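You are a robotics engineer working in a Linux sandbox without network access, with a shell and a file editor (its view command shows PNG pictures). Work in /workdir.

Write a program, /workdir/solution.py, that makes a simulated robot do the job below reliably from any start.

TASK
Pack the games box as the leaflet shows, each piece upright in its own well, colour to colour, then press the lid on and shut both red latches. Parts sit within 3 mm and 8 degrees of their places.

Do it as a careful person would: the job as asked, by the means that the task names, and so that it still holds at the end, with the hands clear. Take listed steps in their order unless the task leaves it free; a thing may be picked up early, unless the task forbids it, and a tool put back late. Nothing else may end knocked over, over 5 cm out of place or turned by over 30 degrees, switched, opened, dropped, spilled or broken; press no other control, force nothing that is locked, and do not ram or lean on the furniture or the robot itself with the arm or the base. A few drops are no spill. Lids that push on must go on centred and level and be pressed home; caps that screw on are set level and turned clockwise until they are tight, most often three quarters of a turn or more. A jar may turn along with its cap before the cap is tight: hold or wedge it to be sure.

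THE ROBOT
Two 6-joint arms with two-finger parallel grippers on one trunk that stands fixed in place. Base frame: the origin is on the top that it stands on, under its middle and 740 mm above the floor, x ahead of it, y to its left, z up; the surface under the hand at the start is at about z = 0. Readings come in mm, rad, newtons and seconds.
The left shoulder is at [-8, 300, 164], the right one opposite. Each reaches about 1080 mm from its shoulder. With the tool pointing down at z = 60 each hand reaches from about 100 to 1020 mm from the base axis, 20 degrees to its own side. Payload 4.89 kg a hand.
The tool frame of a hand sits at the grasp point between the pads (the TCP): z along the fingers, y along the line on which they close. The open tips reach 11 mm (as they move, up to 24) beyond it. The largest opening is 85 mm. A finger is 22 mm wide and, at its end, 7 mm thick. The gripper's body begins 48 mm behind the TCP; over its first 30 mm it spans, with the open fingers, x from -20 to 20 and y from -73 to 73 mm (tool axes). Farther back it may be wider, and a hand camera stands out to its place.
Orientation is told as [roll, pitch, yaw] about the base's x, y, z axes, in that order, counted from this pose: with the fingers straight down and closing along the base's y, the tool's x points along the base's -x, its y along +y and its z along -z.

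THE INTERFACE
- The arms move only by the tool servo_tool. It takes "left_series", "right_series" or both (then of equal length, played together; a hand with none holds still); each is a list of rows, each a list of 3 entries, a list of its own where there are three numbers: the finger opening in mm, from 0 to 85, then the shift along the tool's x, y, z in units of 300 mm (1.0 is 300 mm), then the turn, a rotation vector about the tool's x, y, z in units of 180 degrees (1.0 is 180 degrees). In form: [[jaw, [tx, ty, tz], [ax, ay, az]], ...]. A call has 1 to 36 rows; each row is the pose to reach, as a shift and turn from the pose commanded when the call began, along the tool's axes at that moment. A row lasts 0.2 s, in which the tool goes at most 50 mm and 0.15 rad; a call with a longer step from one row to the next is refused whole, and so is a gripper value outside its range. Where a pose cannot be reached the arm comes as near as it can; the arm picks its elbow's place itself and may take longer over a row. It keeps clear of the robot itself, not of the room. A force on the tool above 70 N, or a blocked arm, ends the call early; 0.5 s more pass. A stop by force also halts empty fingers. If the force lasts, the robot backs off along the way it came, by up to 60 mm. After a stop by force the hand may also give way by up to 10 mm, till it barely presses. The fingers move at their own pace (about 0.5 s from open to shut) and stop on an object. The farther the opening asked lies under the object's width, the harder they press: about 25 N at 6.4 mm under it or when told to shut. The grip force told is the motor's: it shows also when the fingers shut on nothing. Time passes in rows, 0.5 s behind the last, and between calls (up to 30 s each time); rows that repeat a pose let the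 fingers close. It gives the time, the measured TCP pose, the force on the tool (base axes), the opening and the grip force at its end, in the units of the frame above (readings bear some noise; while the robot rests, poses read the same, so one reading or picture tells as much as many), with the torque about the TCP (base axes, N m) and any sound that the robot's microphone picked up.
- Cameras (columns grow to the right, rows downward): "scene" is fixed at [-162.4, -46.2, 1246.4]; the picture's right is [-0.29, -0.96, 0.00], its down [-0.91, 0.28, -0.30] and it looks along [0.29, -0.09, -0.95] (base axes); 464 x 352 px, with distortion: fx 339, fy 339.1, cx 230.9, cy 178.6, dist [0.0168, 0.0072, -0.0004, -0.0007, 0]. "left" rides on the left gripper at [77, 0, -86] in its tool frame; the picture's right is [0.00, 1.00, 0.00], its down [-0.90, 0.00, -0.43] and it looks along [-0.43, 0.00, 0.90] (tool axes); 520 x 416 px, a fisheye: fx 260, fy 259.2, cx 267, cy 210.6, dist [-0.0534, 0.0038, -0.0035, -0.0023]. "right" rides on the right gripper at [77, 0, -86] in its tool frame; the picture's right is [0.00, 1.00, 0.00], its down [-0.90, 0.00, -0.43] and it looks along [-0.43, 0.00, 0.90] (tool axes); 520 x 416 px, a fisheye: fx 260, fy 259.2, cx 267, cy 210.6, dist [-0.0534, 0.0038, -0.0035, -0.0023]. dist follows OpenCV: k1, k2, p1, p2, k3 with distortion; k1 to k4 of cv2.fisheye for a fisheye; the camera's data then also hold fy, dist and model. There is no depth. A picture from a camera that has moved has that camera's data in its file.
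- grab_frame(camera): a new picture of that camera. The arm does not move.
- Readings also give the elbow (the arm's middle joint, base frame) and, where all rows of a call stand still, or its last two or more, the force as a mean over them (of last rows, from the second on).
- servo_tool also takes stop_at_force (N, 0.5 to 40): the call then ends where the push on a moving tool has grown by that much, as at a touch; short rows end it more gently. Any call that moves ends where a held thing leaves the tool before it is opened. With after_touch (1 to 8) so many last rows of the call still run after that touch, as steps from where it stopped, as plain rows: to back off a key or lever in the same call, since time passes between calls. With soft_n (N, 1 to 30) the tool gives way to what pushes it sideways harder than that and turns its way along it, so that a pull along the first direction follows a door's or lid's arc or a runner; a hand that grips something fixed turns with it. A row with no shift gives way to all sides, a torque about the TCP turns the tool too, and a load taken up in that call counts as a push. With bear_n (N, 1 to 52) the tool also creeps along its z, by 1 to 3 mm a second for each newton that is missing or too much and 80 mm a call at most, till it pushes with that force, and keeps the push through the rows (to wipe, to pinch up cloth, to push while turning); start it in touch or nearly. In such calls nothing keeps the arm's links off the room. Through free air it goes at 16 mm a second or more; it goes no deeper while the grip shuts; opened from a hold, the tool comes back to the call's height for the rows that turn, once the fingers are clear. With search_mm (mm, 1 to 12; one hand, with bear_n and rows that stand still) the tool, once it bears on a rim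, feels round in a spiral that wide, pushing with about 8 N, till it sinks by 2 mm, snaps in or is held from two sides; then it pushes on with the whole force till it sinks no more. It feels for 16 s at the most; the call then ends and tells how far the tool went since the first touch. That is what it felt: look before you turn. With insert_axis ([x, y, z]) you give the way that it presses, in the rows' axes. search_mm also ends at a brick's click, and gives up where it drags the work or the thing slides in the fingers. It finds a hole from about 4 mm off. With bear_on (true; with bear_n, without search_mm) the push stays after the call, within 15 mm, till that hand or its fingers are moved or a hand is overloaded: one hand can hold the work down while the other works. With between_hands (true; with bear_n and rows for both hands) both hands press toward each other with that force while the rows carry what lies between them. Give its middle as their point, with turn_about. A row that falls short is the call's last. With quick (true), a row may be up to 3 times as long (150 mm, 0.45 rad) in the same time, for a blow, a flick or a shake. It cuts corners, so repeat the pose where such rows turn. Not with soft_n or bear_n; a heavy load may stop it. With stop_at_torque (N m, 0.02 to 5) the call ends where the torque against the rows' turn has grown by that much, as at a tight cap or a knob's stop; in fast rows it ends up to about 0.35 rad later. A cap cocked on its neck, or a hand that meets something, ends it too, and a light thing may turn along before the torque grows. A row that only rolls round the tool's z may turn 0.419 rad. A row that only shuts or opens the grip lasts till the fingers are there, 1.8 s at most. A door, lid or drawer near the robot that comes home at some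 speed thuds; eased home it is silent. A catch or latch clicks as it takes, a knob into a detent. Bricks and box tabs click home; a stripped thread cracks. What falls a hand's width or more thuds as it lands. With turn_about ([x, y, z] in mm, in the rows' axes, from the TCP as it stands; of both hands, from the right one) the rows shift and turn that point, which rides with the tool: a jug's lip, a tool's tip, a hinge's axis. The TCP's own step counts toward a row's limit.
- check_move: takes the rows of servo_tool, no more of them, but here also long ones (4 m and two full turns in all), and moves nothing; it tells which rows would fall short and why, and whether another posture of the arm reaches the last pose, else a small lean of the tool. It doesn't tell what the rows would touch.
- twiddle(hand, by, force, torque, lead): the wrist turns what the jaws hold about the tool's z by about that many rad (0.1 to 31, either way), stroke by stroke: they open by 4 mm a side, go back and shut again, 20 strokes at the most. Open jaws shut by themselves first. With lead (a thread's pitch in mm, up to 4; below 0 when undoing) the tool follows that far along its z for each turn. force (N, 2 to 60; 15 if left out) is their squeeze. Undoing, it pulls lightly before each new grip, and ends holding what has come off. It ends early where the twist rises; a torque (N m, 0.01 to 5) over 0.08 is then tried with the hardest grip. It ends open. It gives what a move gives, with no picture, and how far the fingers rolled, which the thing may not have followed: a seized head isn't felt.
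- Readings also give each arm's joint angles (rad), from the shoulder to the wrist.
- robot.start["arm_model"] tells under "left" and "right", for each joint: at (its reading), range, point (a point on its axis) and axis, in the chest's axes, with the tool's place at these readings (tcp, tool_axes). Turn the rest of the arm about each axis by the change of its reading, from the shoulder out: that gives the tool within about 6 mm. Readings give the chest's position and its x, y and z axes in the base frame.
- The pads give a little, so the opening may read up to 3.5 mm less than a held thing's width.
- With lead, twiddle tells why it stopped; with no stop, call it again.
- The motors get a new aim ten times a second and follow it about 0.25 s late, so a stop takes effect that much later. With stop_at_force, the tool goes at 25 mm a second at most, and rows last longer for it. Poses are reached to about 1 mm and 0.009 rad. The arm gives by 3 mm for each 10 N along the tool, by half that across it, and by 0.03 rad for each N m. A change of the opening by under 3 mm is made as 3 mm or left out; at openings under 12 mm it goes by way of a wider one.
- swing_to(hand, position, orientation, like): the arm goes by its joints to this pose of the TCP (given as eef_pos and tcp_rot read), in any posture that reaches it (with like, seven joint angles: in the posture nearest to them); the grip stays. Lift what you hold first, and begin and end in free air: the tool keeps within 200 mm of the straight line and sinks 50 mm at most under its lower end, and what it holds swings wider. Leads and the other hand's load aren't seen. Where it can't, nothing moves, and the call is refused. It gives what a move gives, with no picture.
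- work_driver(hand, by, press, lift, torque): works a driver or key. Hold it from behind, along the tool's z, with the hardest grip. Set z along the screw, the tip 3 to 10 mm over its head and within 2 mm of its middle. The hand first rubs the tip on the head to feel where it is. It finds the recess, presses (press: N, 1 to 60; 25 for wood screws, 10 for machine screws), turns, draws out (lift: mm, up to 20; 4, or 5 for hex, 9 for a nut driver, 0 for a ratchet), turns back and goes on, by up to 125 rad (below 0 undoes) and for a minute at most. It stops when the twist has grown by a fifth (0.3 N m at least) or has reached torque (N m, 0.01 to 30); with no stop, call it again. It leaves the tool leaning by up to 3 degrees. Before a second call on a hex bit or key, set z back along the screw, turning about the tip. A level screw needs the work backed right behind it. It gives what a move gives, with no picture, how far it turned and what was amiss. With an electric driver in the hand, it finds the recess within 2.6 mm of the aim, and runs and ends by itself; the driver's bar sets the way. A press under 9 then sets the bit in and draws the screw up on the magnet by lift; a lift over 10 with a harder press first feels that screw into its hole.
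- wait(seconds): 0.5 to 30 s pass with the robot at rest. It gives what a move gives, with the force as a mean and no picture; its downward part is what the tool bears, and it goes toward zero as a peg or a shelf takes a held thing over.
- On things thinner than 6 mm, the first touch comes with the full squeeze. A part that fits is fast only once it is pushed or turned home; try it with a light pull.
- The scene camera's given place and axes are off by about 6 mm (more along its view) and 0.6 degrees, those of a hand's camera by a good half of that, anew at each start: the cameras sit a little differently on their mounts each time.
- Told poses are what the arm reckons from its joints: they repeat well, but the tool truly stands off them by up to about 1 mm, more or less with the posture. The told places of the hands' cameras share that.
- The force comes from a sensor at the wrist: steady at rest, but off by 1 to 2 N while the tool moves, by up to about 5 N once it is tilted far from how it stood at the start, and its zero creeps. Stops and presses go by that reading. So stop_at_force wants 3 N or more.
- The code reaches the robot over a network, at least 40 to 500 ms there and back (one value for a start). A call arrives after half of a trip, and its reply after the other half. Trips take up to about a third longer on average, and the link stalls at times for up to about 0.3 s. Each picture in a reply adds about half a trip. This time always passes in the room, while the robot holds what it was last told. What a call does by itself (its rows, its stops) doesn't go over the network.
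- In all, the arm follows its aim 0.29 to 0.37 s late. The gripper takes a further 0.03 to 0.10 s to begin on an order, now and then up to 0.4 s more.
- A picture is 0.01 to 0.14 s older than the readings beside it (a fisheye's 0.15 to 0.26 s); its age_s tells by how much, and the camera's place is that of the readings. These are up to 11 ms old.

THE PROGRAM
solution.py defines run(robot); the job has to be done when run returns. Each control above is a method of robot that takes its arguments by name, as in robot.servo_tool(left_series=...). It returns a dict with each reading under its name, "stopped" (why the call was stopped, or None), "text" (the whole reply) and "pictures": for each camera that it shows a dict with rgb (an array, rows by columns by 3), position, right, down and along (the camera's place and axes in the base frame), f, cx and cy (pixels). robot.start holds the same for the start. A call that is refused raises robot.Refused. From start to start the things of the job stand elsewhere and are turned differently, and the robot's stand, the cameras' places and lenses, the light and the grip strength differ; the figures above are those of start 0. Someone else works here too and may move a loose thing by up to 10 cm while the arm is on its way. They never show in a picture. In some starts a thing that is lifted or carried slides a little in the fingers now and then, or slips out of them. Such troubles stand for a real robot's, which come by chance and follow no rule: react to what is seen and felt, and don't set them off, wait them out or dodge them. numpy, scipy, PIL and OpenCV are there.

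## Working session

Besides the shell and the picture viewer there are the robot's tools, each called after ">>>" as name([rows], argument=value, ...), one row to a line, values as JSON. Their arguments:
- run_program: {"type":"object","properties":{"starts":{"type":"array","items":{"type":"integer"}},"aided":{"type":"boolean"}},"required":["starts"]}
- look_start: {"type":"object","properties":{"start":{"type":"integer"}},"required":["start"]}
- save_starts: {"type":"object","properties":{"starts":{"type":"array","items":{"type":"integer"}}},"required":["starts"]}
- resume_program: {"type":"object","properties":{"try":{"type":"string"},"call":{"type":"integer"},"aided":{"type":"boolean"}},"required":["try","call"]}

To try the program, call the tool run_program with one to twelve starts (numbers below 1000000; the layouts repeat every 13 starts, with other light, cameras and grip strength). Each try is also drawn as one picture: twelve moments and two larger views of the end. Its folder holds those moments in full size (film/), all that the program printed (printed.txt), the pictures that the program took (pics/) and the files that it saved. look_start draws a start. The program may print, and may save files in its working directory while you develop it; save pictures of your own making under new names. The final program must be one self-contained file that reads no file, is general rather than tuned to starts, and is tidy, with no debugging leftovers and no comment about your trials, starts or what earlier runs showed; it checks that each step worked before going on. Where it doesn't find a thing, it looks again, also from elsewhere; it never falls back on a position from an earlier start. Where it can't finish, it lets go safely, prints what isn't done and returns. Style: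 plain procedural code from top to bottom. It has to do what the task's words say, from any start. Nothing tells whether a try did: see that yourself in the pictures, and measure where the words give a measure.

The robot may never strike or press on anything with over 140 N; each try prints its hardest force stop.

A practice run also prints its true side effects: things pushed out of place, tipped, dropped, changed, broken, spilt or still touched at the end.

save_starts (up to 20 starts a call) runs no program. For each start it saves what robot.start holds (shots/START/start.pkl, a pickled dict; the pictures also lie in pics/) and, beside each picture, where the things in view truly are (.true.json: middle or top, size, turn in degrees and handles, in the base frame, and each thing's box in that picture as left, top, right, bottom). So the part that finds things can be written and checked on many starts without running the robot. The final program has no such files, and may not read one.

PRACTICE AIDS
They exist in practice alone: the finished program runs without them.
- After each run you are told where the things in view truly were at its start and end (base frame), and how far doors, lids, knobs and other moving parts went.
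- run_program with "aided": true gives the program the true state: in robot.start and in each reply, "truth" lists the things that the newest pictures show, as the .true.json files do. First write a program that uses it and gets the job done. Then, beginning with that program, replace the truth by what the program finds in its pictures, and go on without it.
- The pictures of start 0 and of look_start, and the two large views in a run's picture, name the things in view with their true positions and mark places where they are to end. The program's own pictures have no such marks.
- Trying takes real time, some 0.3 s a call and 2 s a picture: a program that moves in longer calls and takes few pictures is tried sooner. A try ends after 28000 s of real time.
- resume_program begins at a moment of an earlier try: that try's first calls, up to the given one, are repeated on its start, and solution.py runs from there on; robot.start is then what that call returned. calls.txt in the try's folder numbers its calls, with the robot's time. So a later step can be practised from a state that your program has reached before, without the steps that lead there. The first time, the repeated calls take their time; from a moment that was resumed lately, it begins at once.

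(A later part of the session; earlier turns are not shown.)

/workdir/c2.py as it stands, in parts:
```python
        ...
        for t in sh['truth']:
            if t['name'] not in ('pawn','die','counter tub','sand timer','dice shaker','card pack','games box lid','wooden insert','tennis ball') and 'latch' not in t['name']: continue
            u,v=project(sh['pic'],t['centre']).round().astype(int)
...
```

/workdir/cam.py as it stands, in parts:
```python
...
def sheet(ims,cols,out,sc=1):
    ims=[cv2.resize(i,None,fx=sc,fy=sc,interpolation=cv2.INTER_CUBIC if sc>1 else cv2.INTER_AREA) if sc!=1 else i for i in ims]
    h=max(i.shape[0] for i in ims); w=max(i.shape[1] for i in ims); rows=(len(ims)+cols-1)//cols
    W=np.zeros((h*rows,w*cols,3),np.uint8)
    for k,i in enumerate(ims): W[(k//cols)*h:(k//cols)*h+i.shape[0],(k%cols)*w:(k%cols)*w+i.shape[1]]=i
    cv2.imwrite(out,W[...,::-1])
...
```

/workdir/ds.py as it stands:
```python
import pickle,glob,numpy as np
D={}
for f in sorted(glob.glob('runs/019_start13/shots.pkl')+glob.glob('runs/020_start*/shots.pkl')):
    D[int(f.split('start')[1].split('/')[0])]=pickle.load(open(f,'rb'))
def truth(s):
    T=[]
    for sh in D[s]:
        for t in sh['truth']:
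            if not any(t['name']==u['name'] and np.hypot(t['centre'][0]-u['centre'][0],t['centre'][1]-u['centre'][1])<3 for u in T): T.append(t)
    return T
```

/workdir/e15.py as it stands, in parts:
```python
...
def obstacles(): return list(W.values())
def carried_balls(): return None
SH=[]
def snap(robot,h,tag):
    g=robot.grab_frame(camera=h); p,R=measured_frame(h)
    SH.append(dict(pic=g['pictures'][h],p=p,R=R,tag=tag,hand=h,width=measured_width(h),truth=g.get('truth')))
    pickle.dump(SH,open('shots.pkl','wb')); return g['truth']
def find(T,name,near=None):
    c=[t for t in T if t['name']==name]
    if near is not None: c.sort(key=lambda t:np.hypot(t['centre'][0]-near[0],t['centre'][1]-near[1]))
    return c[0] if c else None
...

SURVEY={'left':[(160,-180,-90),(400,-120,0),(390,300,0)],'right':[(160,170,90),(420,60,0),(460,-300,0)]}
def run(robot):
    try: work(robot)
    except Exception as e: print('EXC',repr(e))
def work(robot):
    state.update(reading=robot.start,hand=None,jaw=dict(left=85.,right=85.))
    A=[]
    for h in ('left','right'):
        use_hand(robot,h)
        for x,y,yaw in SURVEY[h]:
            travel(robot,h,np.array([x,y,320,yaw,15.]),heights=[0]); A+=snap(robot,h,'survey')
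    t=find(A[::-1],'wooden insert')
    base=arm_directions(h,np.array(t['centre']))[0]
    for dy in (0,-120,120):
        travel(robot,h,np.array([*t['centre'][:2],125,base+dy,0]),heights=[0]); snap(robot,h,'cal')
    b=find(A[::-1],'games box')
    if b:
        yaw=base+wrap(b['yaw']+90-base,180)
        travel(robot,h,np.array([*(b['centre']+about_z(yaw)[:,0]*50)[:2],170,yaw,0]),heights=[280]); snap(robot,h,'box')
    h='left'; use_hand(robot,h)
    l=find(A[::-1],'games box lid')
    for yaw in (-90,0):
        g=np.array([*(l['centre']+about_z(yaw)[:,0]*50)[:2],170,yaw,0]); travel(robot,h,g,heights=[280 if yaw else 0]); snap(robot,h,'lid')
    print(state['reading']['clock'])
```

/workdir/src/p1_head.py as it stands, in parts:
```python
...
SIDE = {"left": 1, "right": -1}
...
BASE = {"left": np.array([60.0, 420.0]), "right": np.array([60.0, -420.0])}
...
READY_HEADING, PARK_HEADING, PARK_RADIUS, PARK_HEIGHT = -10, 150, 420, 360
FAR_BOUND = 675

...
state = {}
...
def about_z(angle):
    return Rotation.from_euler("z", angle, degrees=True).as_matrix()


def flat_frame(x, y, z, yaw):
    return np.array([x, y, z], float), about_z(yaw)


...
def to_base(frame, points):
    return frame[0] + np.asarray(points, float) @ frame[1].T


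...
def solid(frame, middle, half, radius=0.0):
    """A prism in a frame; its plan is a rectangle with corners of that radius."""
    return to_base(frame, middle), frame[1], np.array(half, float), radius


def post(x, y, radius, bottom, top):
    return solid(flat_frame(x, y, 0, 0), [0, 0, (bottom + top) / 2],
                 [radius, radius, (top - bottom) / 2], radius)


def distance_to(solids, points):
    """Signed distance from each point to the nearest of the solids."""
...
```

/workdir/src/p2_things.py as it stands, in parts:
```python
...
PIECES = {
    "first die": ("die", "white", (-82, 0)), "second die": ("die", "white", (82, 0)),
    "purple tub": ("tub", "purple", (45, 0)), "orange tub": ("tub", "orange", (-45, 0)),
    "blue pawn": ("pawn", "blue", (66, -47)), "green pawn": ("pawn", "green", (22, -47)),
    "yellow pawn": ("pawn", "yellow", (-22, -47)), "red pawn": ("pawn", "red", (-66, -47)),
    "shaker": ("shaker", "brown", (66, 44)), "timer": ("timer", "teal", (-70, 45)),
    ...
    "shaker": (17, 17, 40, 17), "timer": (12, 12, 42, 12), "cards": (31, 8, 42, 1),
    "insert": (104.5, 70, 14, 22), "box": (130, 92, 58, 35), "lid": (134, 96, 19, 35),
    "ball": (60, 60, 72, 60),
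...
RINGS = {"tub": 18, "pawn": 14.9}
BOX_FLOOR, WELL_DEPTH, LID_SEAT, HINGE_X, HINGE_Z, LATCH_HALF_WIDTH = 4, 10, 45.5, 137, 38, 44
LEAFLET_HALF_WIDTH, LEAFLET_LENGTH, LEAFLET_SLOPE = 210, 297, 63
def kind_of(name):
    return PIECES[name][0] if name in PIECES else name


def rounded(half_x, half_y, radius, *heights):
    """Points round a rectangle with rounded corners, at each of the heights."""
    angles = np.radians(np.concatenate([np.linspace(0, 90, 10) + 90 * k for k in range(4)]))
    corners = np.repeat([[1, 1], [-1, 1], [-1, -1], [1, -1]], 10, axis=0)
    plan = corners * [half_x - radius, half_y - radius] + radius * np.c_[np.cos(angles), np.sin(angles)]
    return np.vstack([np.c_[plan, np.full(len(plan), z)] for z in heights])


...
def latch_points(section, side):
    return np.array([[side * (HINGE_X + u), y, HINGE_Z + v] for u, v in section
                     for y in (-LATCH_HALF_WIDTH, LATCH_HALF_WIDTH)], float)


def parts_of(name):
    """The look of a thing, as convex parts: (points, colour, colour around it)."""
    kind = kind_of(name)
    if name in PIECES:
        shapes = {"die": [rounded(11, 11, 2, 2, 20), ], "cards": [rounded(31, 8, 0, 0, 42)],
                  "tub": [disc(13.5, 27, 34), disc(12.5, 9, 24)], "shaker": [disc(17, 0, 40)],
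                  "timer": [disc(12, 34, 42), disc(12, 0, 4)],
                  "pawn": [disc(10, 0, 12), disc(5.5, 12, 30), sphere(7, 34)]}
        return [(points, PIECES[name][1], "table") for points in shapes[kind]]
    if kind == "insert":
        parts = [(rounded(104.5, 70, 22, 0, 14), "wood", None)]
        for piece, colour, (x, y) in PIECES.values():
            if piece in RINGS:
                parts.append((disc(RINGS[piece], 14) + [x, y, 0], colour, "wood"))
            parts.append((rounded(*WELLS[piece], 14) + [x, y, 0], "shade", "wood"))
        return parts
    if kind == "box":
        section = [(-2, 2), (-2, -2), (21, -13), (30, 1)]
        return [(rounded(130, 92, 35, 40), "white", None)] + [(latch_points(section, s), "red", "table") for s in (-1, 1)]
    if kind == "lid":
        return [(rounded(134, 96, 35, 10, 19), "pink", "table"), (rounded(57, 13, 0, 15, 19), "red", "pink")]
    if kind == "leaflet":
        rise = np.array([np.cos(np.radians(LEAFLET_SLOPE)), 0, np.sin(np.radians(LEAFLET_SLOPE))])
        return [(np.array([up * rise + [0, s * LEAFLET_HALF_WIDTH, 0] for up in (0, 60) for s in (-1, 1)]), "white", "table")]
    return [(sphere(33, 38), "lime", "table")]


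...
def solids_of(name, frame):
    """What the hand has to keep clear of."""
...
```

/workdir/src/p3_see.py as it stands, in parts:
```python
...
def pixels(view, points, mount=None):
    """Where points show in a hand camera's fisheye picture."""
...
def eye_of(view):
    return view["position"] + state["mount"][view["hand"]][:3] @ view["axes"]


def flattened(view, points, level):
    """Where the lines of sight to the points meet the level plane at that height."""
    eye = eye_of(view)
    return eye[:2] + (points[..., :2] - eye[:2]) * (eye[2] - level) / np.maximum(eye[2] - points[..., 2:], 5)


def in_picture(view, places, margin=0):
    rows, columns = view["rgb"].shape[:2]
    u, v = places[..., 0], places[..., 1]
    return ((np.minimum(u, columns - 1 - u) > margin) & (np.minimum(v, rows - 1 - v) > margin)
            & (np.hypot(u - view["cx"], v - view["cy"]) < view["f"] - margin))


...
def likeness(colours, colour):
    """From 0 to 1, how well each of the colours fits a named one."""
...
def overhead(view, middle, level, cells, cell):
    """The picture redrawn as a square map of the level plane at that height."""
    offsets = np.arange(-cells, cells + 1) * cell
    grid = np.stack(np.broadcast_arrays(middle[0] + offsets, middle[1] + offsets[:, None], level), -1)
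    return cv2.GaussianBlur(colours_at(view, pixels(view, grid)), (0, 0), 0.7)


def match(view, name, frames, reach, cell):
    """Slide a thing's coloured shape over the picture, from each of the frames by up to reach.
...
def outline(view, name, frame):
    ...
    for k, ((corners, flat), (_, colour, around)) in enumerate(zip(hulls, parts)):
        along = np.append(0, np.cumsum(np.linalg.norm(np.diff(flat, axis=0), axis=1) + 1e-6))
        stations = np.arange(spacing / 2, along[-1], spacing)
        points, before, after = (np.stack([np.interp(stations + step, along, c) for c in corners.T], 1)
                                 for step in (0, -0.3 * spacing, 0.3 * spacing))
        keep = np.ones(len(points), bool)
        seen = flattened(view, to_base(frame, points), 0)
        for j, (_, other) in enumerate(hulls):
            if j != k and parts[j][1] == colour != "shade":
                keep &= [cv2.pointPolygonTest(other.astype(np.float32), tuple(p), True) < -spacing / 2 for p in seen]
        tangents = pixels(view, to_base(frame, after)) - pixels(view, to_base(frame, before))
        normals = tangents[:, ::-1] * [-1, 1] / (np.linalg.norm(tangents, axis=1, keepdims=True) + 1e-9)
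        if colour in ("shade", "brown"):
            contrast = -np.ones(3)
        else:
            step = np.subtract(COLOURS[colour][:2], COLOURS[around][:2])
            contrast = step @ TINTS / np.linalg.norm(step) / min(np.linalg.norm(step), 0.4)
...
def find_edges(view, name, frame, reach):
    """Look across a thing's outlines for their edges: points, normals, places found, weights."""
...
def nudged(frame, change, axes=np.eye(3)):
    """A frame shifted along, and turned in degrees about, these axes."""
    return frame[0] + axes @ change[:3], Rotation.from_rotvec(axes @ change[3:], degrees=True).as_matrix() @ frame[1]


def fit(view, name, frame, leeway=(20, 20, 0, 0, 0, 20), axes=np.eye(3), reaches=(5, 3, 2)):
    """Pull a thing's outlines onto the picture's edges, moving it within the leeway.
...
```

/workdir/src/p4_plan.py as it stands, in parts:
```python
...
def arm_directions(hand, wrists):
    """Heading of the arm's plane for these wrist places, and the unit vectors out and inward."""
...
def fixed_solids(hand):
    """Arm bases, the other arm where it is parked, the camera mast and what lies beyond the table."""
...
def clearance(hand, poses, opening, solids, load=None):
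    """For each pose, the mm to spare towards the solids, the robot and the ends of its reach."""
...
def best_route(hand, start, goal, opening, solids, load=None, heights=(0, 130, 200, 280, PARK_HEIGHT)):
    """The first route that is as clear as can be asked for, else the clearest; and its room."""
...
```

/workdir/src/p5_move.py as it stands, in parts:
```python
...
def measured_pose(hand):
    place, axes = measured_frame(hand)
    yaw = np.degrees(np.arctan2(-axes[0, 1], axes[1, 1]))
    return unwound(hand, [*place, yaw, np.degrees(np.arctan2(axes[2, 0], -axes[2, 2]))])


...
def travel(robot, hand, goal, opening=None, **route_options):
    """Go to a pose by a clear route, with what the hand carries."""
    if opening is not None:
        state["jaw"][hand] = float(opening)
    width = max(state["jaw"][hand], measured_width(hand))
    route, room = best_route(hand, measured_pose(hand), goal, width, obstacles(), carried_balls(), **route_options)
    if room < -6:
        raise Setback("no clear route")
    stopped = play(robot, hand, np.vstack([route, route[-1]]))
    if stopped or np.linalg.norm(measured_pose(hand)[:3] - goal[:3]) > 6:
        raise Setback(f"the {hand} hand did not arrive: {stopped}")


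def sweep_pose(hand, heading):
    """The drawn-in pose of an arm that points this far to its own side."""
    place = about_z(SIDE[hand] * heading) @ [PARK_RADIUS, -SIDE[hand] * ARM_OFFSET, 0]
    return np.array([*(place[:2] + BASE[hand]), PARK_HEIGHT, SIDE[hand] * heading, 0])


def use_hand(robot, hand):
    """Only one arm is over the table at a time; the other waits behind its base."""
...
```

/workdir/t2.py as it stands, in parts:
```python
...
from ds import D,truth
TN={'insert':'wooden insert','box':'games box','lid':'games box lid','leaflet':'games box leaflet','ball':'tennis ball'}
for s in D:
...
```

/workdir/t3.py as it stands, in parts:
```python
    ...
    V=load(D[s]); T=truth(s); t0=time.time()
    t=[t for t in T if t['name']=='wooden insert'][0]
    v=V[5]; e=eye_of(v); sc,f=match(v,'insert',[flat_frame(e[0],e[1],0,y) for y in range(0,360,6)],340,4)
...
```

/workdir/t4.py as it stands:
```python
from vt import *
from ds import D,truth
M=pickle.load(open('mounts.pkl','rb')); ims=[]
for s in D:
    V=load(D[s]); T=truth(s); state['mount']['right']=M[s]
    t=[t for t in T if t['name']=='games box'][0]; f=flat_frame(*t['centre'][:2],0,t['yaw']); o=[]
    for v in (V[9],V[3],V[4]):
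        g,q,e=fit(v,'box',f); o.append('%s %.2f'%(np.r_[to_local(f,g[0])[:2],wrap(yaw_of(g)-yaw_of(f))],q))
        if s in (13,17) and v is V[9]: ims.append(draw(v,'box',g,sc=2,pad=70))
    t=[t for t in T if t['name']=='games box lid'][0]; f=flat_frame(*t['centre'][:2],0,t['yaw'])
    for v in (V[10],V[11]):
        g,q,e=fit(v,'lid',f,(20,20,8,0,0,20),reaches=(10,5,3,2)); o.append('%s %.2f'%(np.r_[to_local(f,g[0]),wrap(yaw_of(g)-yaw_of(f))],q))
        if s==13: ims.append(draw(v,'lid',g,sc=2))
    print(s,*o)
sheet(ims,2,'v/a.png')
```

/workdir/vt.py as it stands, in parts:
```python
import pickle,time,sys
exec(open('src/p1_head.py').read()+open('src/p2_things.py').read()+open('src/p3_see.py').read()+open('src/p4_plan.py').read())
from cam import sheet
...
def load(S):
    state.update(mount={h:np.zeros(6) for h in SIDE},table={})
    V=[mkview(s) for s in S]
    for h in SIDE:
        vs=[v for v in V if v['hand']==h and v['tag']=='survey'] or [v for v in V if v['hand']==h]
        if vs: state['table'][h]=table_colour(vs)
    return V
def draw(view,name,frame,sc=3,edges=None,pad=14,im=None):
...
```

View /workdir/v/a.png

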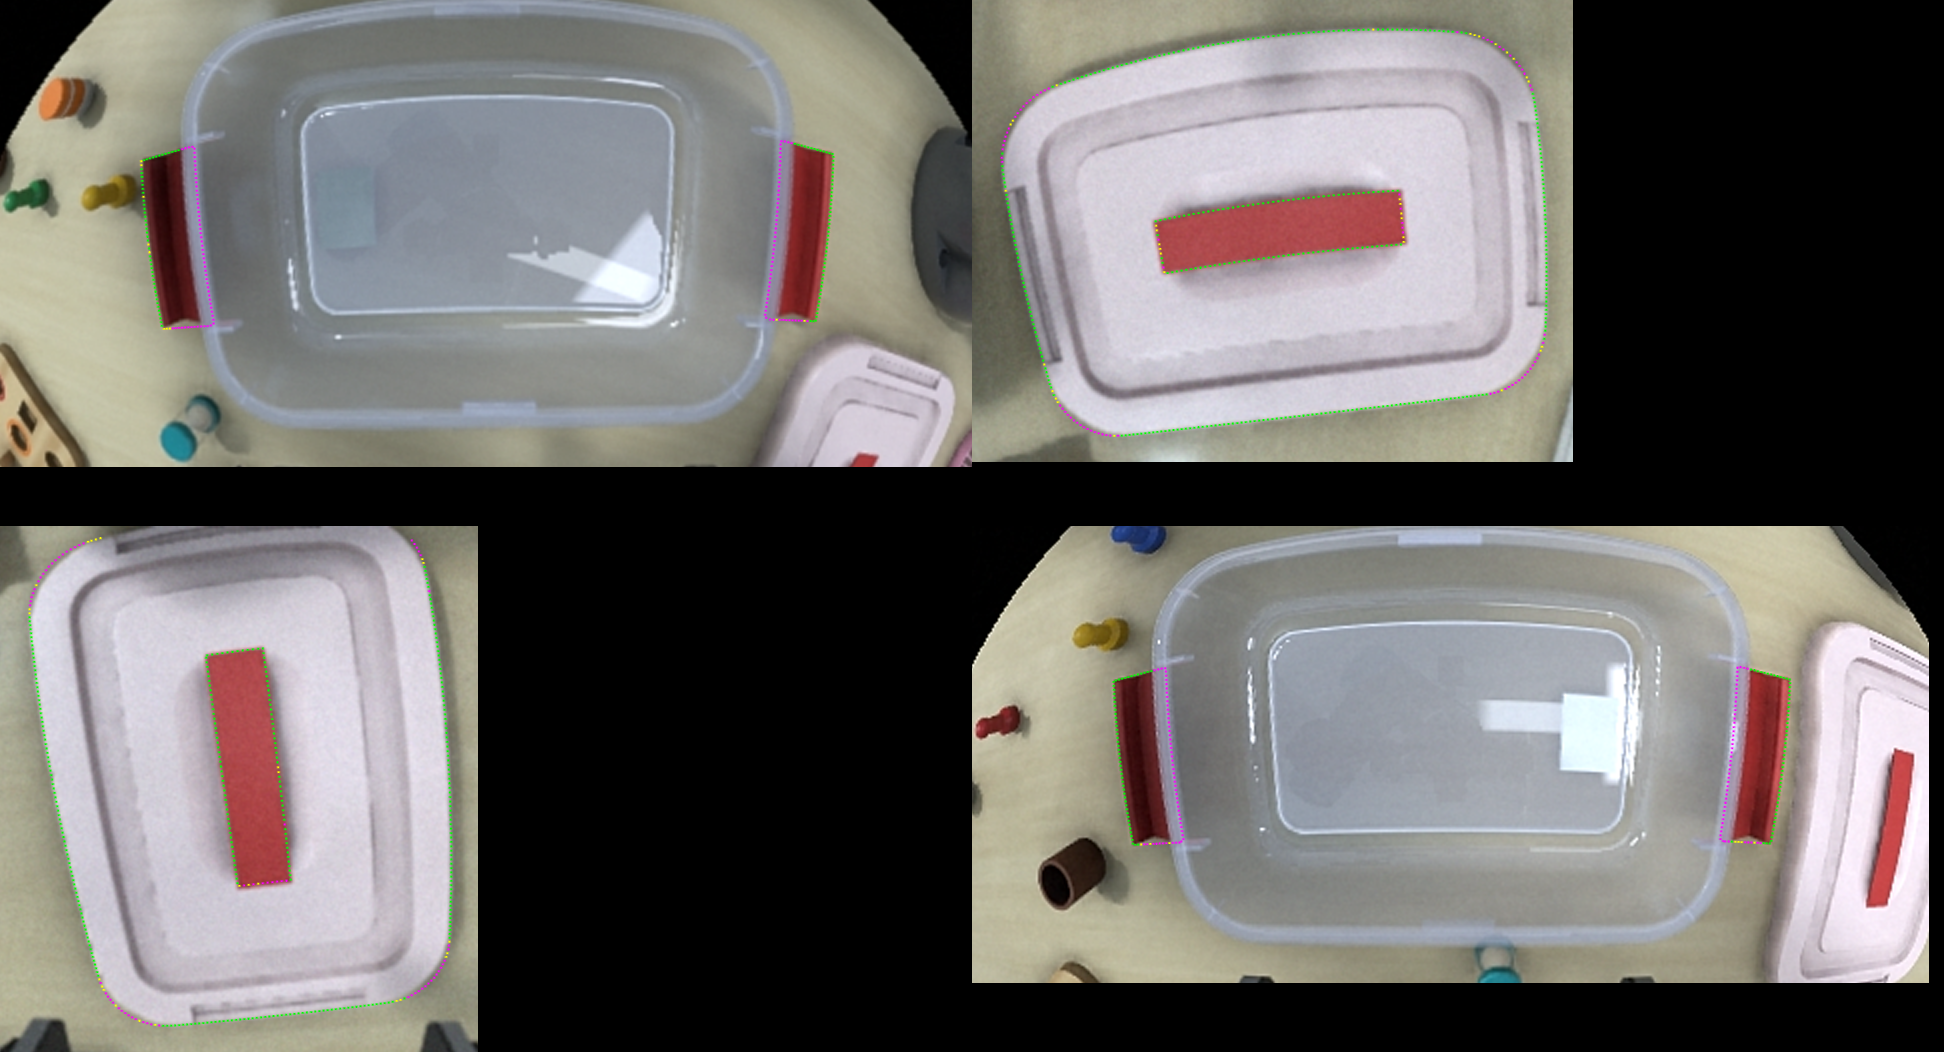

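```bash
cd /workdir && cat > shp.py <<'EOF'
import vt
from vt import *
def poly_res(view,frame,parts,data,mount=None):
    # data: list per part of (places, weights)
    out=[]
    for (pts,_,_),(pl,w) in zip(parts,data):
        if not len(pl): continue
        W=to_base(frame,pts); fl=flattened(view,W,0); o=cv2.convexHull(fl.astype(np.float32),returnPoints=False)[:,0]
        C=W[o]; Nn=np.roll(C,-1,0); L=np.linalg.norm(Nn-C,axis=1)
        Q=np.vstack([c+(n-c)*np.linspace(0,1,int(l/6)+1,endpoint=False)[:,None] for c,n,l in zip(C,Nn,L)])
        a=pixels(view,Q,mount); b=np.roll(a,-1,0); d=b-a; l2=(d*d).sum(1)+1e-12
        r=pl[:,None]-a; t=np.clip((r*d).sum(2)/l2,0,1); e=r-t[...,None]*d; dist=np.linalg.norm(e,axis=2); k=dist.argmin(1); i=np.arange(len(pl))
        sg=np.sign(d[k,0]*r[i,k,1]-d[k,1]*r[i,k,0]); out.append(w*sg*dist[i,k])
    return np.concatenate(out) if out else np.zeros(0)
def measure(view,name,frame,parts,reach):
    data=[]
    vt.parts_of=lambda n:parts
    P,N,pl,w=find_edges(view,name,frame,reach)
    # assign to nearest part by distance of local point to part's polygon in picture
    u=pixels(view,to_base(frame,P)); R=np.array([np.abs(poly_res(view,frame,[p],[(u,np.ones(len(u)))])) for p in parts]); k=R.argmin(0)
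    return [(pl[(k==j)&(w>.2)],w[(k==j)&(w>.2)]) for j in range(len(parts))]
def fit_shape(name,make,g0,sig,cases,reaches=(4,3,2,2),free=(1,1,0,0,0,1),mounts=False):
    # cases: list of dict(views,frame,table,mount)
    g=np.array(g0,float); sig=np.array(sig,float); free=np.array(free,float)
    def use(c): state['table']=c['table']; state['mount']=c['mount']
    for reach in reaches:
        for c in cases:
            use(c); c['data']=[measure(v,name,c['frame'],make(g),reach) for v in c['views']]
        def res(c,g,x):
            use(c); f=nudged(c['frame'],x[:6]*free); h=c['views'][0]['hand']; m=c['mount'][h]+(x[6:]*[1,1,1,.002,.002,.002] if mounts else 0)
            return np.concatenate([poly_res(v,f,make(g),d,m) for v,d in zip(c['views'],c['data'])]+[x[:6]*.01,(m/[4,4,4,.006,.006,.006] if mounts else x[6:])])
        for it in range(3):
            H=np.diag(1/sig**2); b=(g0-g)/sig**2; keep=[]; allr=[]
            for c in cases:
                x=np.zeros(12); r=res(c,g,x); w=1/(1+(r/(reach/5))**2); w[-12:]=1; allr.append(r[:-12])
                A=np.array([(res(c,g+.05*e,x)-r)/.05 for e in np.eye(len(g))]).T; B=np.array([(res(c,g,x+.05*e)-r)/.05 if (k<6 and free[k]) or (k>=6 and mounts) else 0*r for k,e in enumerate(np.eye(12))]).T
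                BB=np.linalg.inv(B.T@(w[:,None]*B)+1e-6*np.eye(12)); AB=A.T@(w[:,None]*B)
                H+=A.T@(w[:,None]*A)-AB@BB@AB.T; b+=-(A.T@(w*r))+AB@BB@(B.T@(w*r)); keep.append((BB,B.T@(w*r),AB))
            dg=np.linalg.solve(H,b); g=g+dg
            for c,(BB,br,AB) in zip(cases,keep):
                x=-BB@(br+AB.T@dg); c['frame']=nudged(c['frame'],x[:6]*free)
                if mounts: h=c['views'][0]['hand']; c['mount'][h]=c['mount'][h]+x[6:]*[1,1,1,.002,.002,.002]
        allr=np.concatenate(allr); print(name,reach,g,'med %.2f good %.2f n %d'%(np.median(abs(allr)),np.mean(abs(allr)<.8),len(allr)),flush=True)
    return g
EOF
cat > t5.py <<'EOF'
from shp import *
from ds import D,truth
M=pickle.load(open('mounts.pkl','rb')); B=[];L=[]
for s in list(D)[:8]:
    V=load(D[s]); T=truth(s); state['mount']['right']=M[s]
    t=[t for t in T if t['name']=='games box'][0]; f=flat_frame(*t['centre'][:2],0,t['yaw'])
    B.append(dict(views=[V[9],V[3],V[4]],frame=fit(V[9],'box',f)[0],table=state['table'],mount=state['mount']))
    t=[t for t in T if t['name']=='games box lid'][0]; f=flat_frame(*t['centre'][:2],0,t['yaw'])
    L.append(dict(views=[V[10],V[11],V[2]],frame=f,table=state['table'],mount=state['mount']))
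if sys.argv[1]=='box':
    def mk(g):
        sec=[(g[4],0),(g[5],g[6]),(g[7],g[8])]
        return [(rounded(g[0],g[1],g[2],g[3],58),'white','table')]+[(np.array([[s*(137+u),y,38+v] for u,v in sec for y in (-g[9],g[9])],float),'red','table') for s in (-1,1)]
    g=fit_shape('box',mk,[130,92,42,52,0,21,-13,30,1,44],[3,3,10,3,3,2,2,2,2,2],B)
    ims=[]
    for c in B[:2]:
        state['table']=c['table']; state['mount']=c['mount']; ims+=[draw(v,'box',c['frame'],sc=2) for v in c['views']]
    sheet(ims,3,'v/a.png')
else:
    def mk(g): return [(rounded(g[0],g[1],g[2],g[3],19),'pink','table'),(rounded(g[4],g[5],0,g[6]-3,g[6]),'red','pink')]
    g=fit_shape('lid',mk,[134,96,40,10,57,13,19],[.2,.2,10,3,2,2,2],L,reaches=(12,6,3,2,2),mounts=True)
    for c in L: print(c['mount']['left'][:3],np.degrees(c['mount']['left'][3:]),c['frame'][0])
EOF
(timeout 550 python t5.py box > o1.txt 2>&1 & timeout 550 python t5.py lid > o2.txt 2>&1; wait); cat o1.txt o2.txt
```

```text
box 4 [128.85  90.9   40.02  38.67   0.51  21.13 -15.34  30.37   0.3   43.36] med 0.35 good 0.78 n 10332
box 3 [128.8   90.87  40.01  38.2    0.7   20.91 -15.35  30.4    0.25  43.31] med 0.32 good 0.82 n 9834
box 2 [128.79  90.87  40.12  38.4    0.58  20.79 -14.76  30.35   0.34  43.34] med 0.27 good 0.92 n 8840
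box 2 [128.79  90.87  40.14  38.81   0.48  20.71 -14.68  30.33   0.38  43.36] med 0.27 good 0.91 n 8847
lid 12 [133.6   95.66  42.54  10.66  57.91  13.34  18.48] med 0.16 good 0.99 n 9701
lid 6 [133.62  95.69  42.53   9.79  57.9   13.33  18.54] med 0.16 good 0.99 n 9522
lid 3 [133.64  95.71  42.53   8.31  57.92  13.34  18.51] med 0.16 good 0.99 n 9491
lid 2 [133.67  95.74  42.54   7.1   57.95  13.35  18.46] med 0.16 good 0.99 n 9420
lid 2 [133.68  95.75  42.53   6.84  57.96  13.35  18.45] med 0.15 good 1.00 n 9412
[ 1.91  4.36 -1.28] [-0.14  0.11 -0.18] [313.45 409.23   0.  ]
[ 1.08 -1.97  8.79] [ 0.15 -0.06 -0.06] [310.81 435.45   0.  ]
[-0.3   2.38 -1.81] [ 0.06  0.04 -0.1 ] [292.01 464.92   0.  ]
[ 0.91  3.94 -1.77] [-0.13  0.22  0.18] [296.67 349.25   0.  ]
[-0.09  0.68 -3.97] [0.1  0.16 0.18] [310.56 423.8    0.  ]
[ 1.82 -0.51  1.52] [-0.25  0.11 -0.01] [305.4  463.29   0.  ]
[ 5.32  0.78 -3.48] [-0.08  0.41  0.33] [282.05 407.98   0.  ]
[  1.21   3.39 -11.17] [0.11 0.16 0.12] [317.74 461.05   0.  ]
```

View /workdir/v/a.png

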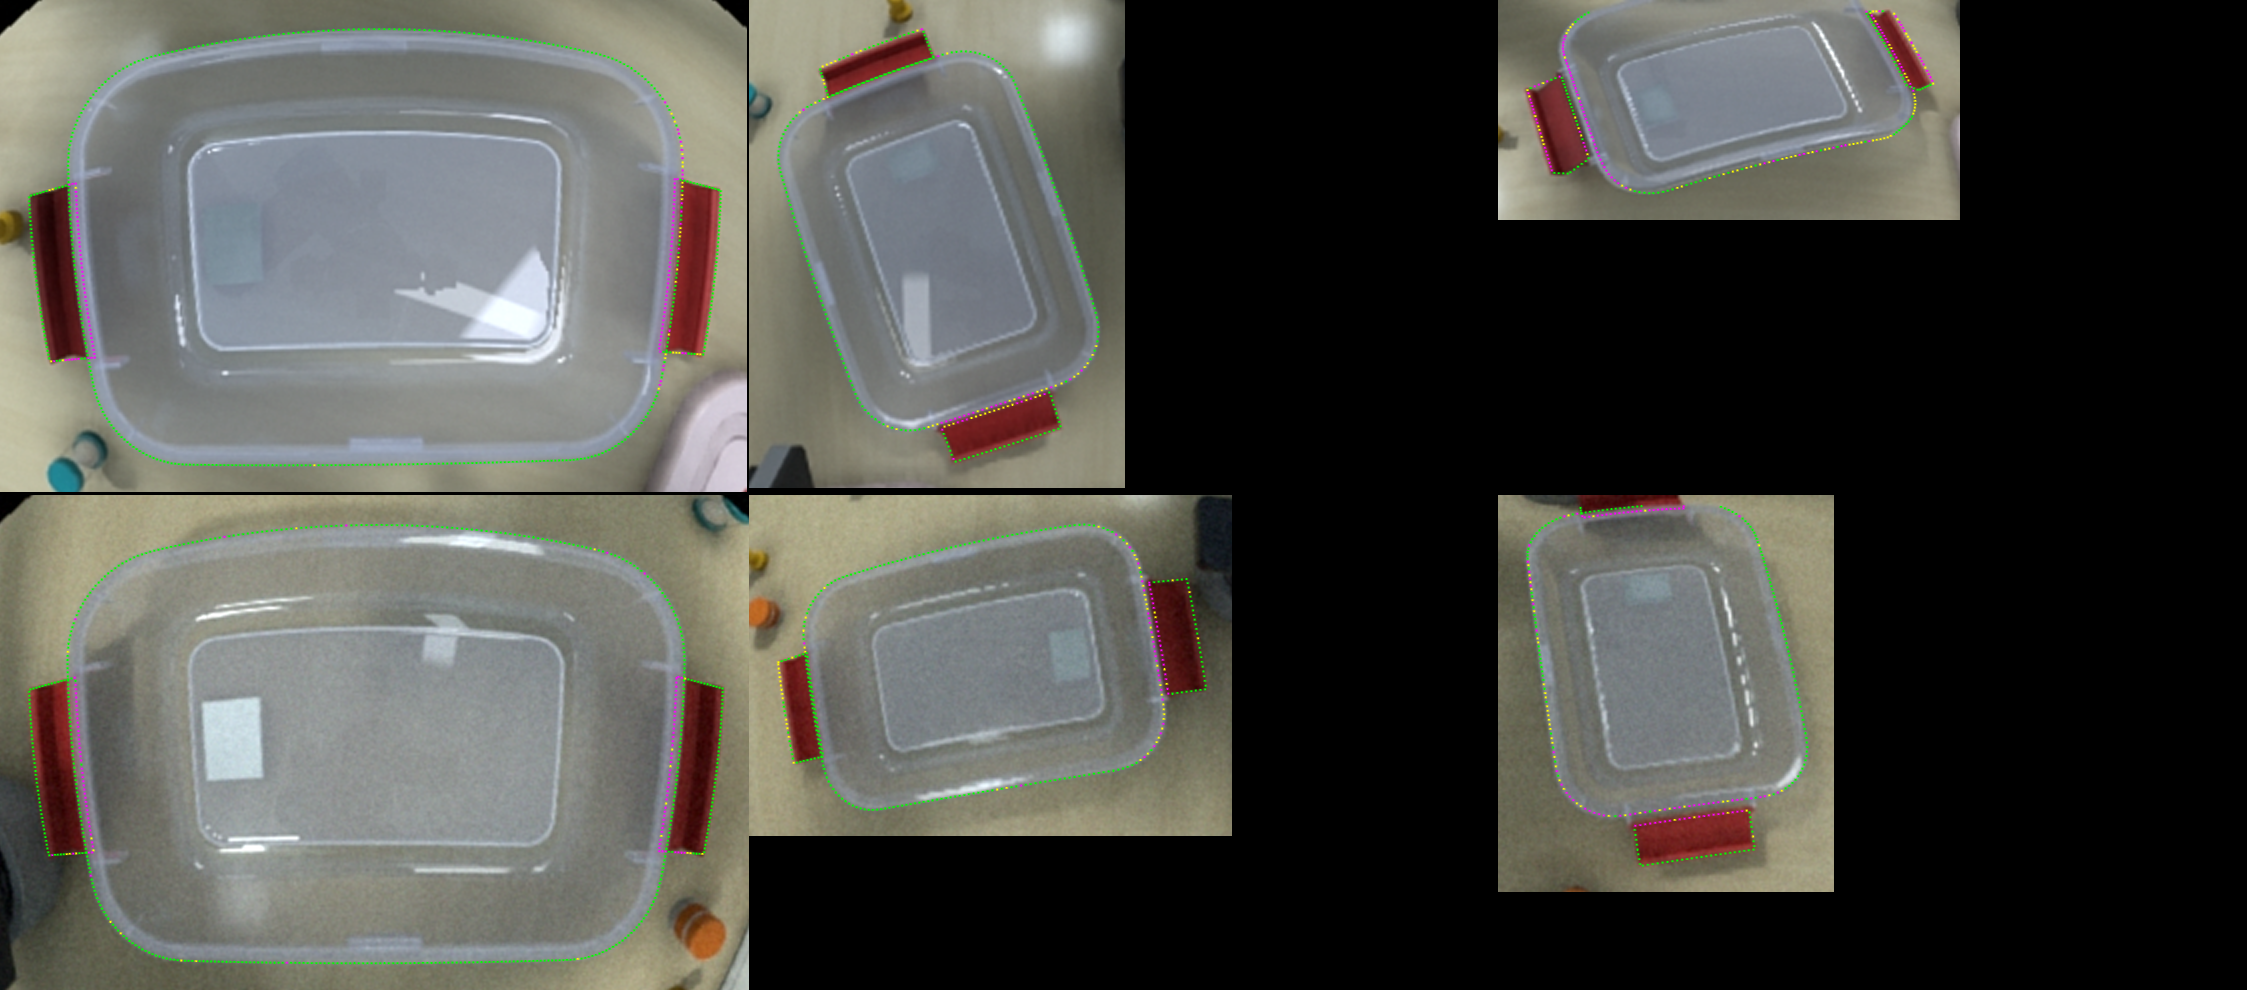

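```bash
cd /workdir && python - <<'EOF'
s=open('src/p3_see.py').read()
s=s.replace("""            if j != k and parts[j][1] == colour != "shade":""","""            if j != k and around == "table":""")
open('src/p3_see.py','w').write(s)
s=open('src/p2_things.py').read()
s=s.replace("""        section = [(-2, 2), (-2, -2), (21, -13), (30, 1)]
        return [(rounded(130, 92, 35, 40), "white", None)] + [(latch_points(section, s), "red", "table") for s in (-1, 1)]""","""        latches = [(latch_points([(-3, 0), (21, -14.5), (30.3, 0.4)], side), "red", "table") for side in (-1, 1)]
        return [(rounded(128.8, 90.9, 40, 45, 58), "white", "table"), *latches]""")
s=s.replace("""(rounded(134, 96, 35, 10, 19), "pink", "table"), (rounded(57, 13, 0, 15, 19), "red", "pink")""","""(rounded(133.7, 95.7, 42.5, 8, 19), "pink", "table"), (rounded(58, 13.3, 0, 15.5, 18.5), "red", "pink")""")
s=s.replace('"box": (130, 92, 58, 35), "lid": (134, 96, 19, 35)','"box": (130, 92, 58, 40), "lid": (134, 96, 19, 42)').replace("137, 38, 44","137, 38, 43.4")
open('src/p2_things.py','w').write(s)
EOF
sed -i 's/\[130,92,42,52,0,21,-13,30,1,44\],\[3,3,10,3,3,2,2,2,2,2\]/[130,92,42,52,-3,21,-13,30,1,44],[3,3,10,3,.01,2,2,2,2,2]/' t5.py; timeout 550 python t5.py box; python t4.py | cut -c1-90
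```

```text
box 4 [128.83  90.88  39.94  38.79  -3.    21.6  -15.43  30.36   0.33  43.27] med 0.32 good 0.86 n 7935
box 3 [128.71  90.86  39.83  38.12  -3.    21.61 -15.11  30.38   0.28  43.26] med 0.30 good 0.87 n 7908
box 2 [128.64  90.86  39.81  38.33  -3.    21.23 -14.71  30.34   0.37  43.29] med 0.27 good 0.92 n 7459
box 2 [128.64  90.86  39.8   38.61  -3.    21.48 -14.6   30.34   0.38  43.31] med 0.27 good 0.92 n 7463
13 [ 0.08 -0.14  0.95] 0.94 [1.56 0.1  0.9 ] 0.98 [-2.28 -0.32  1.07] 0.77 [ 1.05 -4.43 -3
14 [0.59 0.53 0.06] 0.94 [-0.81  0.53 -0.01] 0.95 [ 1.35 -0.21  0.08] 0.82 [ 1.83 -0.87  8
15 [-0.74 -0.47 -0.31] 0.96 [-0.2  -1.17 -0.43] 0.96 [-0.52  0.36 -0.29] 0.83 [-0.38 -2.02
16 [-0.75 -0.83 -0.03] 0.97 [-1.66 -1.16 -0.03] 0.96 [-0.51  0.13  0.03] 0.95 [ 3.7  -3.65
17 [-0.01 -0.28 -0.16] 0.97 [ 0.66 -0.97 -0.24] 0.97 [ 0.26  0.96 -0.01] 0.98 [ 0.62  2.76
18 [ 1.92 -0.33 -0.02] 0.96 [-0.09 -0.77 -0.04] 0.95 [3.26 0.46 0.05] 0.91 [ 2.95  0.35  1
19 [-0.69  1.18  0.44] 0.90 [-0.85  1.59  0.43] 0.77 [-0.86  2.58  0.41] 0.94 [ 6.97  0.38
20 [-0.91  0.54  0.48] 0.91 [-0.03  0.42  0.39] 0.82 [-0.6   2.07  0.54] 0.89 [  1.35   3.
21 [ 0.21 -1.27  0.41] 0.92 [ 0.13 -0.01  0.3 ] 0.90 [ 0.73 -0.1   0.06] 0.87 [-0.65  0.38
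22 [-0.59 -2.15  0.21] 0.97 [-0.37 -3.03  0.64] 0.95 [-0.61 -1.37  0.21] 0.85 [ 1.42 -4.17
24 [-1.22  0.59  0.05] 0.96 [-1.32 -0.23 -0.09] 0.95 [-1.15  1.52  0.05] 0.96 [ 0.93  4.16
25 [0.88 0.06 0.25] 0.94 [ 0.38 -0.21  0.18] 0.97 [1.83 0.86 0.42] 0.92 [ 2.02 -3.08 -3.83
```

```bash
cd /workdir && cat >> src/p3_see.py <<'EOF'


def in_sight(view, points, solids):
    """Which points lie over the table, in the picture, and behind none of the solids."""
    rays = points[:, None] + np.linspace(0, 0.7, 40)[:, None] * (eye_of(view) - points)[:, None]
    over_table = np.all((points[:, :2] > TABLE[0]) & (points[:, :2] < TABLE[1]), axis=1)
    return over_table & in_picture(view, pixels(view, points), 5) & (distance_to(solids, rays).min(1) > 0)


def upright_frames(name, x, y, z):
    turns = {"die": range(0, 90, 10), "cards": range(0, 180, 10)}.get(kind_of(name), [0])
    return [flat_frame(x, y, z, turn) for turn in turns]


def sightings(view, names, solids):
    """For each of these pieces, the places where it may stand in this view: (score, frame)."""
    eye = eye_of(view)
    cell = eye[2] / 200
    colours = overhead(view, eye, 20, 270, cell)
    found = {}
    for name in names:
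        alike = likeness(colours, PIECES[name][1])
        spots = cv2.GaussianBlur(alike, (0, 0), 5 / cell) - cv2.GaussianBlur(alike, (0, 0), 18 / cell)
        rows, columns = np.nonzero((spots > 0.15) & (spots == cv2.dilate(spots, np.ones((int(30 / cell),) * 2))))
        places = np.c_[eye[:2] + (np.c_[columns, rows] - 270) * cell, np.full(len(rows), 20.0)]
        places = places[np.argsort(-spots[rows, columns])]
        places = places[in_sight(view, places, solids)][:5]
        found[name] = [match(view, name, upright_frames(name, x, y, 0), 20, cell * 0.7) for x, y, _ in places]
    return found
EOF
sed -i 's/^FAR_BOUND = 675/FAR_BOUND = 675\nTABLE = np.array([[-90, -500], [FAR_BOUND, 540]])/' src/p1_head.py
cat > t6.py <<'EOF'
from vt import *
from ds import D,truth
TN={'insert':'wooden insert','box':'games box','lid':'games box lid','leaflet':'games box leaflet','ball':'tennis ball','die':'die','tub':'counter tub','pawn':'pawn','shaker':'dice shaker','timer':'sand timer','cards':'card pack'}
for s in D:
    V=load(D[s]); T=truth(s); t0=time.time(); sol=fixed_solids('left')[5:8]+[post(*BASE[h],76,0,235) for h in SIDE]
    for n in ('insert','box','lid','leaflet','ball'):
        t=[t for t in T if t['name']==TN[n]][0]; f=flat_frame(*t['centre'][:2],0,t['yaw'])
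        if n=='leaflet': f=flat_frame(t['centre'][0]-97,t['centre'][1],0,t['yaw']+90)
        sol+=solids_of(n,f) if n!='box' else [solid(f,[0,0,10],[125,88,12],30)]+solids_of(n,f)[4::5]
    names=[n for n in PIECES if n!='second die']; R={n:[] for n in names}
    for i,v in enumerate(V[:6]):
        for n,c in sightings(v,names,sol).items(): R[n]+=[(sc,f,i) for sc,f in c]
    print(s,round(time.time()-t0,1))
    for n in names:
        tt=[t for t in T if t['name']==TN[kind_of(n)]]
        cl=[]
        for sc,f,i in sorted(R[n],key=lambda r:-r[0]):
            for c in cl:
                if np.hypot(*(c[0][1][0]-f[0])[:2])<20: c.append((sc,f,i)); break
            else: cl.append([(sc,f,i)])
        o=[]
        for c in cl[:4 if 'die' in n else 2]:
            d=min(np.hypot(*(c[0][1][0][:2]-t['centre'][:2])) for t in tt)
            o.append('%s[%s]'%('%.0f'%d if d<16 else 'X',' '.join('%d'%(100*x[0]) for x in c[:3])))
        print(' %s %s'%(n.replace('first ','').replace(' pawn','P').replace(' tub','T'),' '.join(o)),end=';')
    print()
EOF
python t6.py
```

```text
13 6.4
 die 6[84 74] 3[80 79 71] X[66] X[64]; purpleT 6[80 73 70] X[11 6 6]; orangeT 6[85 78 68] X[24 20 20]; blueP 4[73 73 72] X[70 61 54]; greenP 6[69 68 67]; yellowP 5[86 84 82] X[29 28 27]; redP 7[73 68 61] X[61 44 39]; shaker 5[70 67 65] X[31 24]; timer 5[69 60 44]; cards 8[76 73 71] X[33 24 24];
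14 5.9
 die 2[88 87 87] 10[87 83 76] X[67] X[66]; purpleT 3[91 81 78] X[15 14 14]; orangeT 5[90 87 87] X[30 24 20]; blueP 5[75 73 73] X[54 46 45]; greenP 3[73 70 68]; yellowP 4[89 87 86] X[47 35 35]; redP 4[78 76 74] X[61 38 37]; shaker 14[76 63 62] X[31 13 7]; timer 2[73 42 40]; cards 1[61 60 60] X[36];
15 6.0
 die 2[84 83] 1[83 83 78] X[66] X[65]; purpleT 1[83 78 77] X[11]; orangeT 2[90 82 72] X[28 27 25]; blueP 4[83 80 79] X[62 55 48]; greenP 4[76 71 69]; yellowP 1[85 80 77] X[36 33 30]; redP 3[78 73 73] X[60 38 36]; shaker 3[71 67 65] X[29]; timer 2[54 52 46] X[20]; cards 3[77 74 73] X[45];
16 5.6
 die 5[89 77 77] 2[75 73 71] X[63] X[62]; purpleT 5[79 71 69] X[16 14]; orangeT 7[86 13] X[33]; blueP 10[71 56] X[69 38]; greenP 5[74 69 66] X[12]; yellowP 5[85 82 81] X[30 30]; redP 9[78 77 76] X[52 42 35]; shaker 6[79 69 65] X[35 33 6]; timer 3[57 48 45] X[26]; cards 6[75 62 54] X[46];
17 5.3
 die 6[89 82 77] 5[86 80 69] X[65] X[62]; purpleT 6[86 78 76] X[10]; orangeT 5[83 75 64] X[31 30 27]; blueP 4[75 74 73] X[52 50 49]; greenP 5[74 71 69] X[10]; yellowP 6[85 84 82] X[35 34 29]; redP 5[76 73 70] X[61 40 39]; shaker 3[74 73 72] X[34 5]; timer 6[61 45 42]; cards 6[70 59 55] X[32 26 25];
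18 5.8
 die 6[91 78 78] 5[88 85 80] X[66] X[63]; purpleT 2[78 78 72] X[16 7]; orangeT 6[87 85 83] X[30 30 28]; blueP 6[73 70 68] X[58 57 51]; greenP 4[70 68 65]; yellowP 5[84 70 67] X[37 37 31]; redP 2[76 76 74] X[55 37 34]; shaker 2[80 78 76] X[28 6]; timer 9[40]; cards 6[70 63 62] X[29];
19 5.8
 die 12[89 85 82] 7[84 83 82] X[76] X[68]; purpleT 7[77 72 70] X[9 9]; orangeT 7[86 86 79] X[29 28 28]; blueP 1[73 71 70] X[67 62 54]; greenP 7[70 70 68]; yellowP 8[85 82 78] X[37 36 34]; redP 10[77 76 71] X[55 40 39]; shaker 3[72 71 69] X[26]; timer 3[67 55 40]; cards 7[70 67 66] X[38];
20 5.6
 die 2[90 83 82] 3[86 83 82] X[69] X[66]; purpleT 1[84 76 75] X[8]; orangeT 8[84 84 84] X[30 27 26]; blueP 3[70 68 68] X[63 59 59]; greenP 3[73 69 64]; yellowP 5[85 84 83] X[36 32 32]; redP 2[77 72 72] X[55 37 36]; shaker 4[75 74 70] X[33]; timer 10[55 47 46] X[15]; cards 4[73 72 66] X[29 29 28];
21 5.5
 die 1[91 86 81] X[68] X[67] X[63]; purpleT 3[76 74 66] X[6]; orangeT 1[81 80 73] X[25 24 21]; blueP 1[72 71 69] X[61 60 48]; greenP 2[77 74 60]; yellowP 2[86 83 74] X[34 33 27]; redP 1[73 72 70] X[58 45 41]; shaker 3[68 68 63] X[32]; timer 3[63 46 42] X[18]; cards 3[75 66 65] X[32 31 30];
22 5.9
 die 4[86 84 82] 3[78 77 72] X[68] X[67]; purpleT 4[83 82 81] X[13 7]; orangeT 10[82 73 67] X[26 26 24]; blueP 4[72 72 70] X[66 63 44]; greenP 8[67 67 61]; yellowP 5[84 83 79] X[38 36 29]; redP 7[73 70 68] X[58 38 37]; shaker 6[77 74 73] X[40 33 17]; timer 6[62 44 41]; cards 5[82 77 76] X[40];
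24 5.2
 die 4[89 89 82] 9[80 80 79] X[70] X[70]; purpleT 6[87 75 74] X[13 11]; orangeT 5[87 86 85] X[29 27 26]; blueP 8[70 69 65] X[63 57 49]; greenP 3[67 66 64]; yellowP 5[86 86 85] X[36 36 31]; redP 3[74 71 66] X[61 38 30]; shaker 6[72 69 67] X[37 14 8]; timer 5[43 42 30]; cards 3[72 70 63] X[43];
25 6.0
 die 5[91 82 80] 4[78 75 71] X[67] X[66]; purpleT 7[84 77 71]; orangeT 7[90 86 80] X[26 25 25]; blueP 5[72 71 68] X[63 56 47]; greenP 11[78 77 75]; yellowP 6[81 80 77] X[33 31 30]; redP 5[77 75 73] X[55 39 38]; shaker 7[77 76 75] X[25]; timer 6[64 40 39]; cards 6[70 68 66] X[55];
```

```bash
cd /workdir && python - <<'EOF'
s=open('e15.py').read()
s=s[:s.index('SURVEY=')]+'''
SURVEY={'left':[(160,-180,-90),(400,-120,0),(390,300,0)],'right':[(160,170,90),(420,60,0),(460,-300,0)]}
TN={'insert':'wooden insert','box':'games box','lid':'games box lid','leaflet':'games box leaflet','ball':'tennis ball','die':'die','tub':'counter tub','pawn':'pawn','shaker':'dice shaker','timer':'sand timer','cards':'card pack'}
def run(robot):
    try: work(robot)
    except Exception as e: print('EXC',repr(e))
def work(robot):
    state.update(reading=robot.start,hand=None,jaw=dict(left=85.,right=85.))
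    print(measured_pose('left'),measured_pose('right'))
    A=[]
    use_hand(robot,'left'); h='right'; use_hand(robot,h)
    for x,y,yaw in [(160,-180,-90)]+SURVEY[h]:
        g=np.array([x if y!=-180 else 260,y if y!=-180 else -100,320,yaw,15.])
        travel(robot,h,g,heights=[0]); A+=snap(robot,h,'survey')
    T=[]
    for t in A[::-1]:
        if not any(t['name']==u['name'] and np.hypot(t['centre'][0]-u['centre'][0],t['centre'][1]-u['centre'][1])<3 for u in T): T.append(t)
    for k,t in enumerate(T):
        n=[a for a,b in TN.items() if b==t['name']]
        if not n: continue
        n=n[0]; f=flat_frame(*t['centre'][:2],0,t['yaw'])
        if n=='leaflet': f=flat_frame(t['centre'][0]-97,t['centre'][1],0,t['yaw']+90)
        for j,so in enumerate(solids_of(n,f)): W[k,j]=so
    t=find(T,'wooden insert'); base=arm_directions(h,np.array(t['centre']))[0]
    for dy,side in ((-120,0),(0,40),(0,-40),(120,0)):
        c=np.array(t['centre'])+about_z(base+dy)@[25,side,0]
        travel(robot,h,np.array([*c[:2],130,base+dy,0]),heights=[0]); snap(robot,h,'cal')
    for t in T:
        if t['name'] not in [TN[k] for k in ('die','tub','pawn','shaker','timer','cards')]: continue
        P=np.array([[*t['centre'][:2],85,t['yaw']+y,0] for y in range(0,360,90)]); ok=clearance(h,P,40,obstacles())>8
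        for p in P[ok][:3]:
            try: travel(robot,h,p,opening=40,heights=[130,200,280]); snap(robot,h,'hover '+t['name'])
            except Setback as e: print(e)
    print(state['reading']['clock'],len(SH))
'''
open('e17.py','w').write(s)
s=open('src/p5_move.py').read()
s=s.replace("""    route, room = best_route(hand, measured_pose(hand), goal, width, obstacles(), carried_balls(), **route_options)
    if room < -6:
""","""    start, solids, load = measured_pose(hand), obstacles(), carried_balls()
    route, room = best_route(hand, start, goal, width, solids, load, **route_options)
    if room < min(clearance(hand, start, width, solids, load)[0], 0) - 6:
""")
open('src/p5_move.py','w').write(s)
EOF
cat src/p1_head.py src/p2_things.py src/p4_plan.py src/p5_move.py e17.py > solution.py; python -c "
import solution as S, pickle, numpy as np
st=pickle.load(open('shots/10/start.pkl','rb')); S.state.update(reading=st,hand=None,jaw=dict(left=85.,right=85.))
for h in S.SIDE:
    p=S.measured_pose(h); print(p.round(0),S.clearance(h,p,85,[]))
p=S.measured_pose('right'); hd=max(-S.arm_directions('right',p[:3])[0],-10); g=S.sweep_pose('right',hd); print(g,S.best_route('right',p,g,85,[])[1])
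for s in range(13):
    st=pickle.load(open(f'shots/{s}/start.pkl','rb')); print(st['left_eef_pos'],st['right_eef_pos'])
"
```

```text
[556.  77. 290.  -0.  -0.] [67.2]
[ 575. -481.  357.   -0.    0.] [48.3]
[ 499.73576657 -451.43971378  360.          -21.7846671     0.        ] 48.299999999999955
[560.2, -14.7, 337.8] [303.2, -774.9, 343.7]
[560.1, 42.9, 303.8] [508.1, -461.6, 306.9]
[497.1, 261.1, 311.5] [465.6, -94.3, 351.3]
[471.4, -56.4, 282.2] [403.9, -474.0, 295.8]
[472.2, 364.5, 267.8] [543.8, -139.6, 305.2]
[545.8, 130.9, 274.9] [624.7, -411.7, 299.9]
[526.0, 195.4, 354.2] [556.6, -324.5, 304.6]
[485.8, 281.3, 289.3] [522.4, -205.0, 291.5]
[473.4, -33.2, 300.7] [518.4, -548.3, 282.2]
[529.4, 184.9, 337.3] [518.1, -215.0, 331.7]
[555.8, 76.6, 289.6] [574.7, -481.4, 356.6]
[560.8, -11.7, 325.0] [501.0, -405.0, 294.3]
[473.3, 36.0, 290.6] [550.8, -517.1, 311.8]
```

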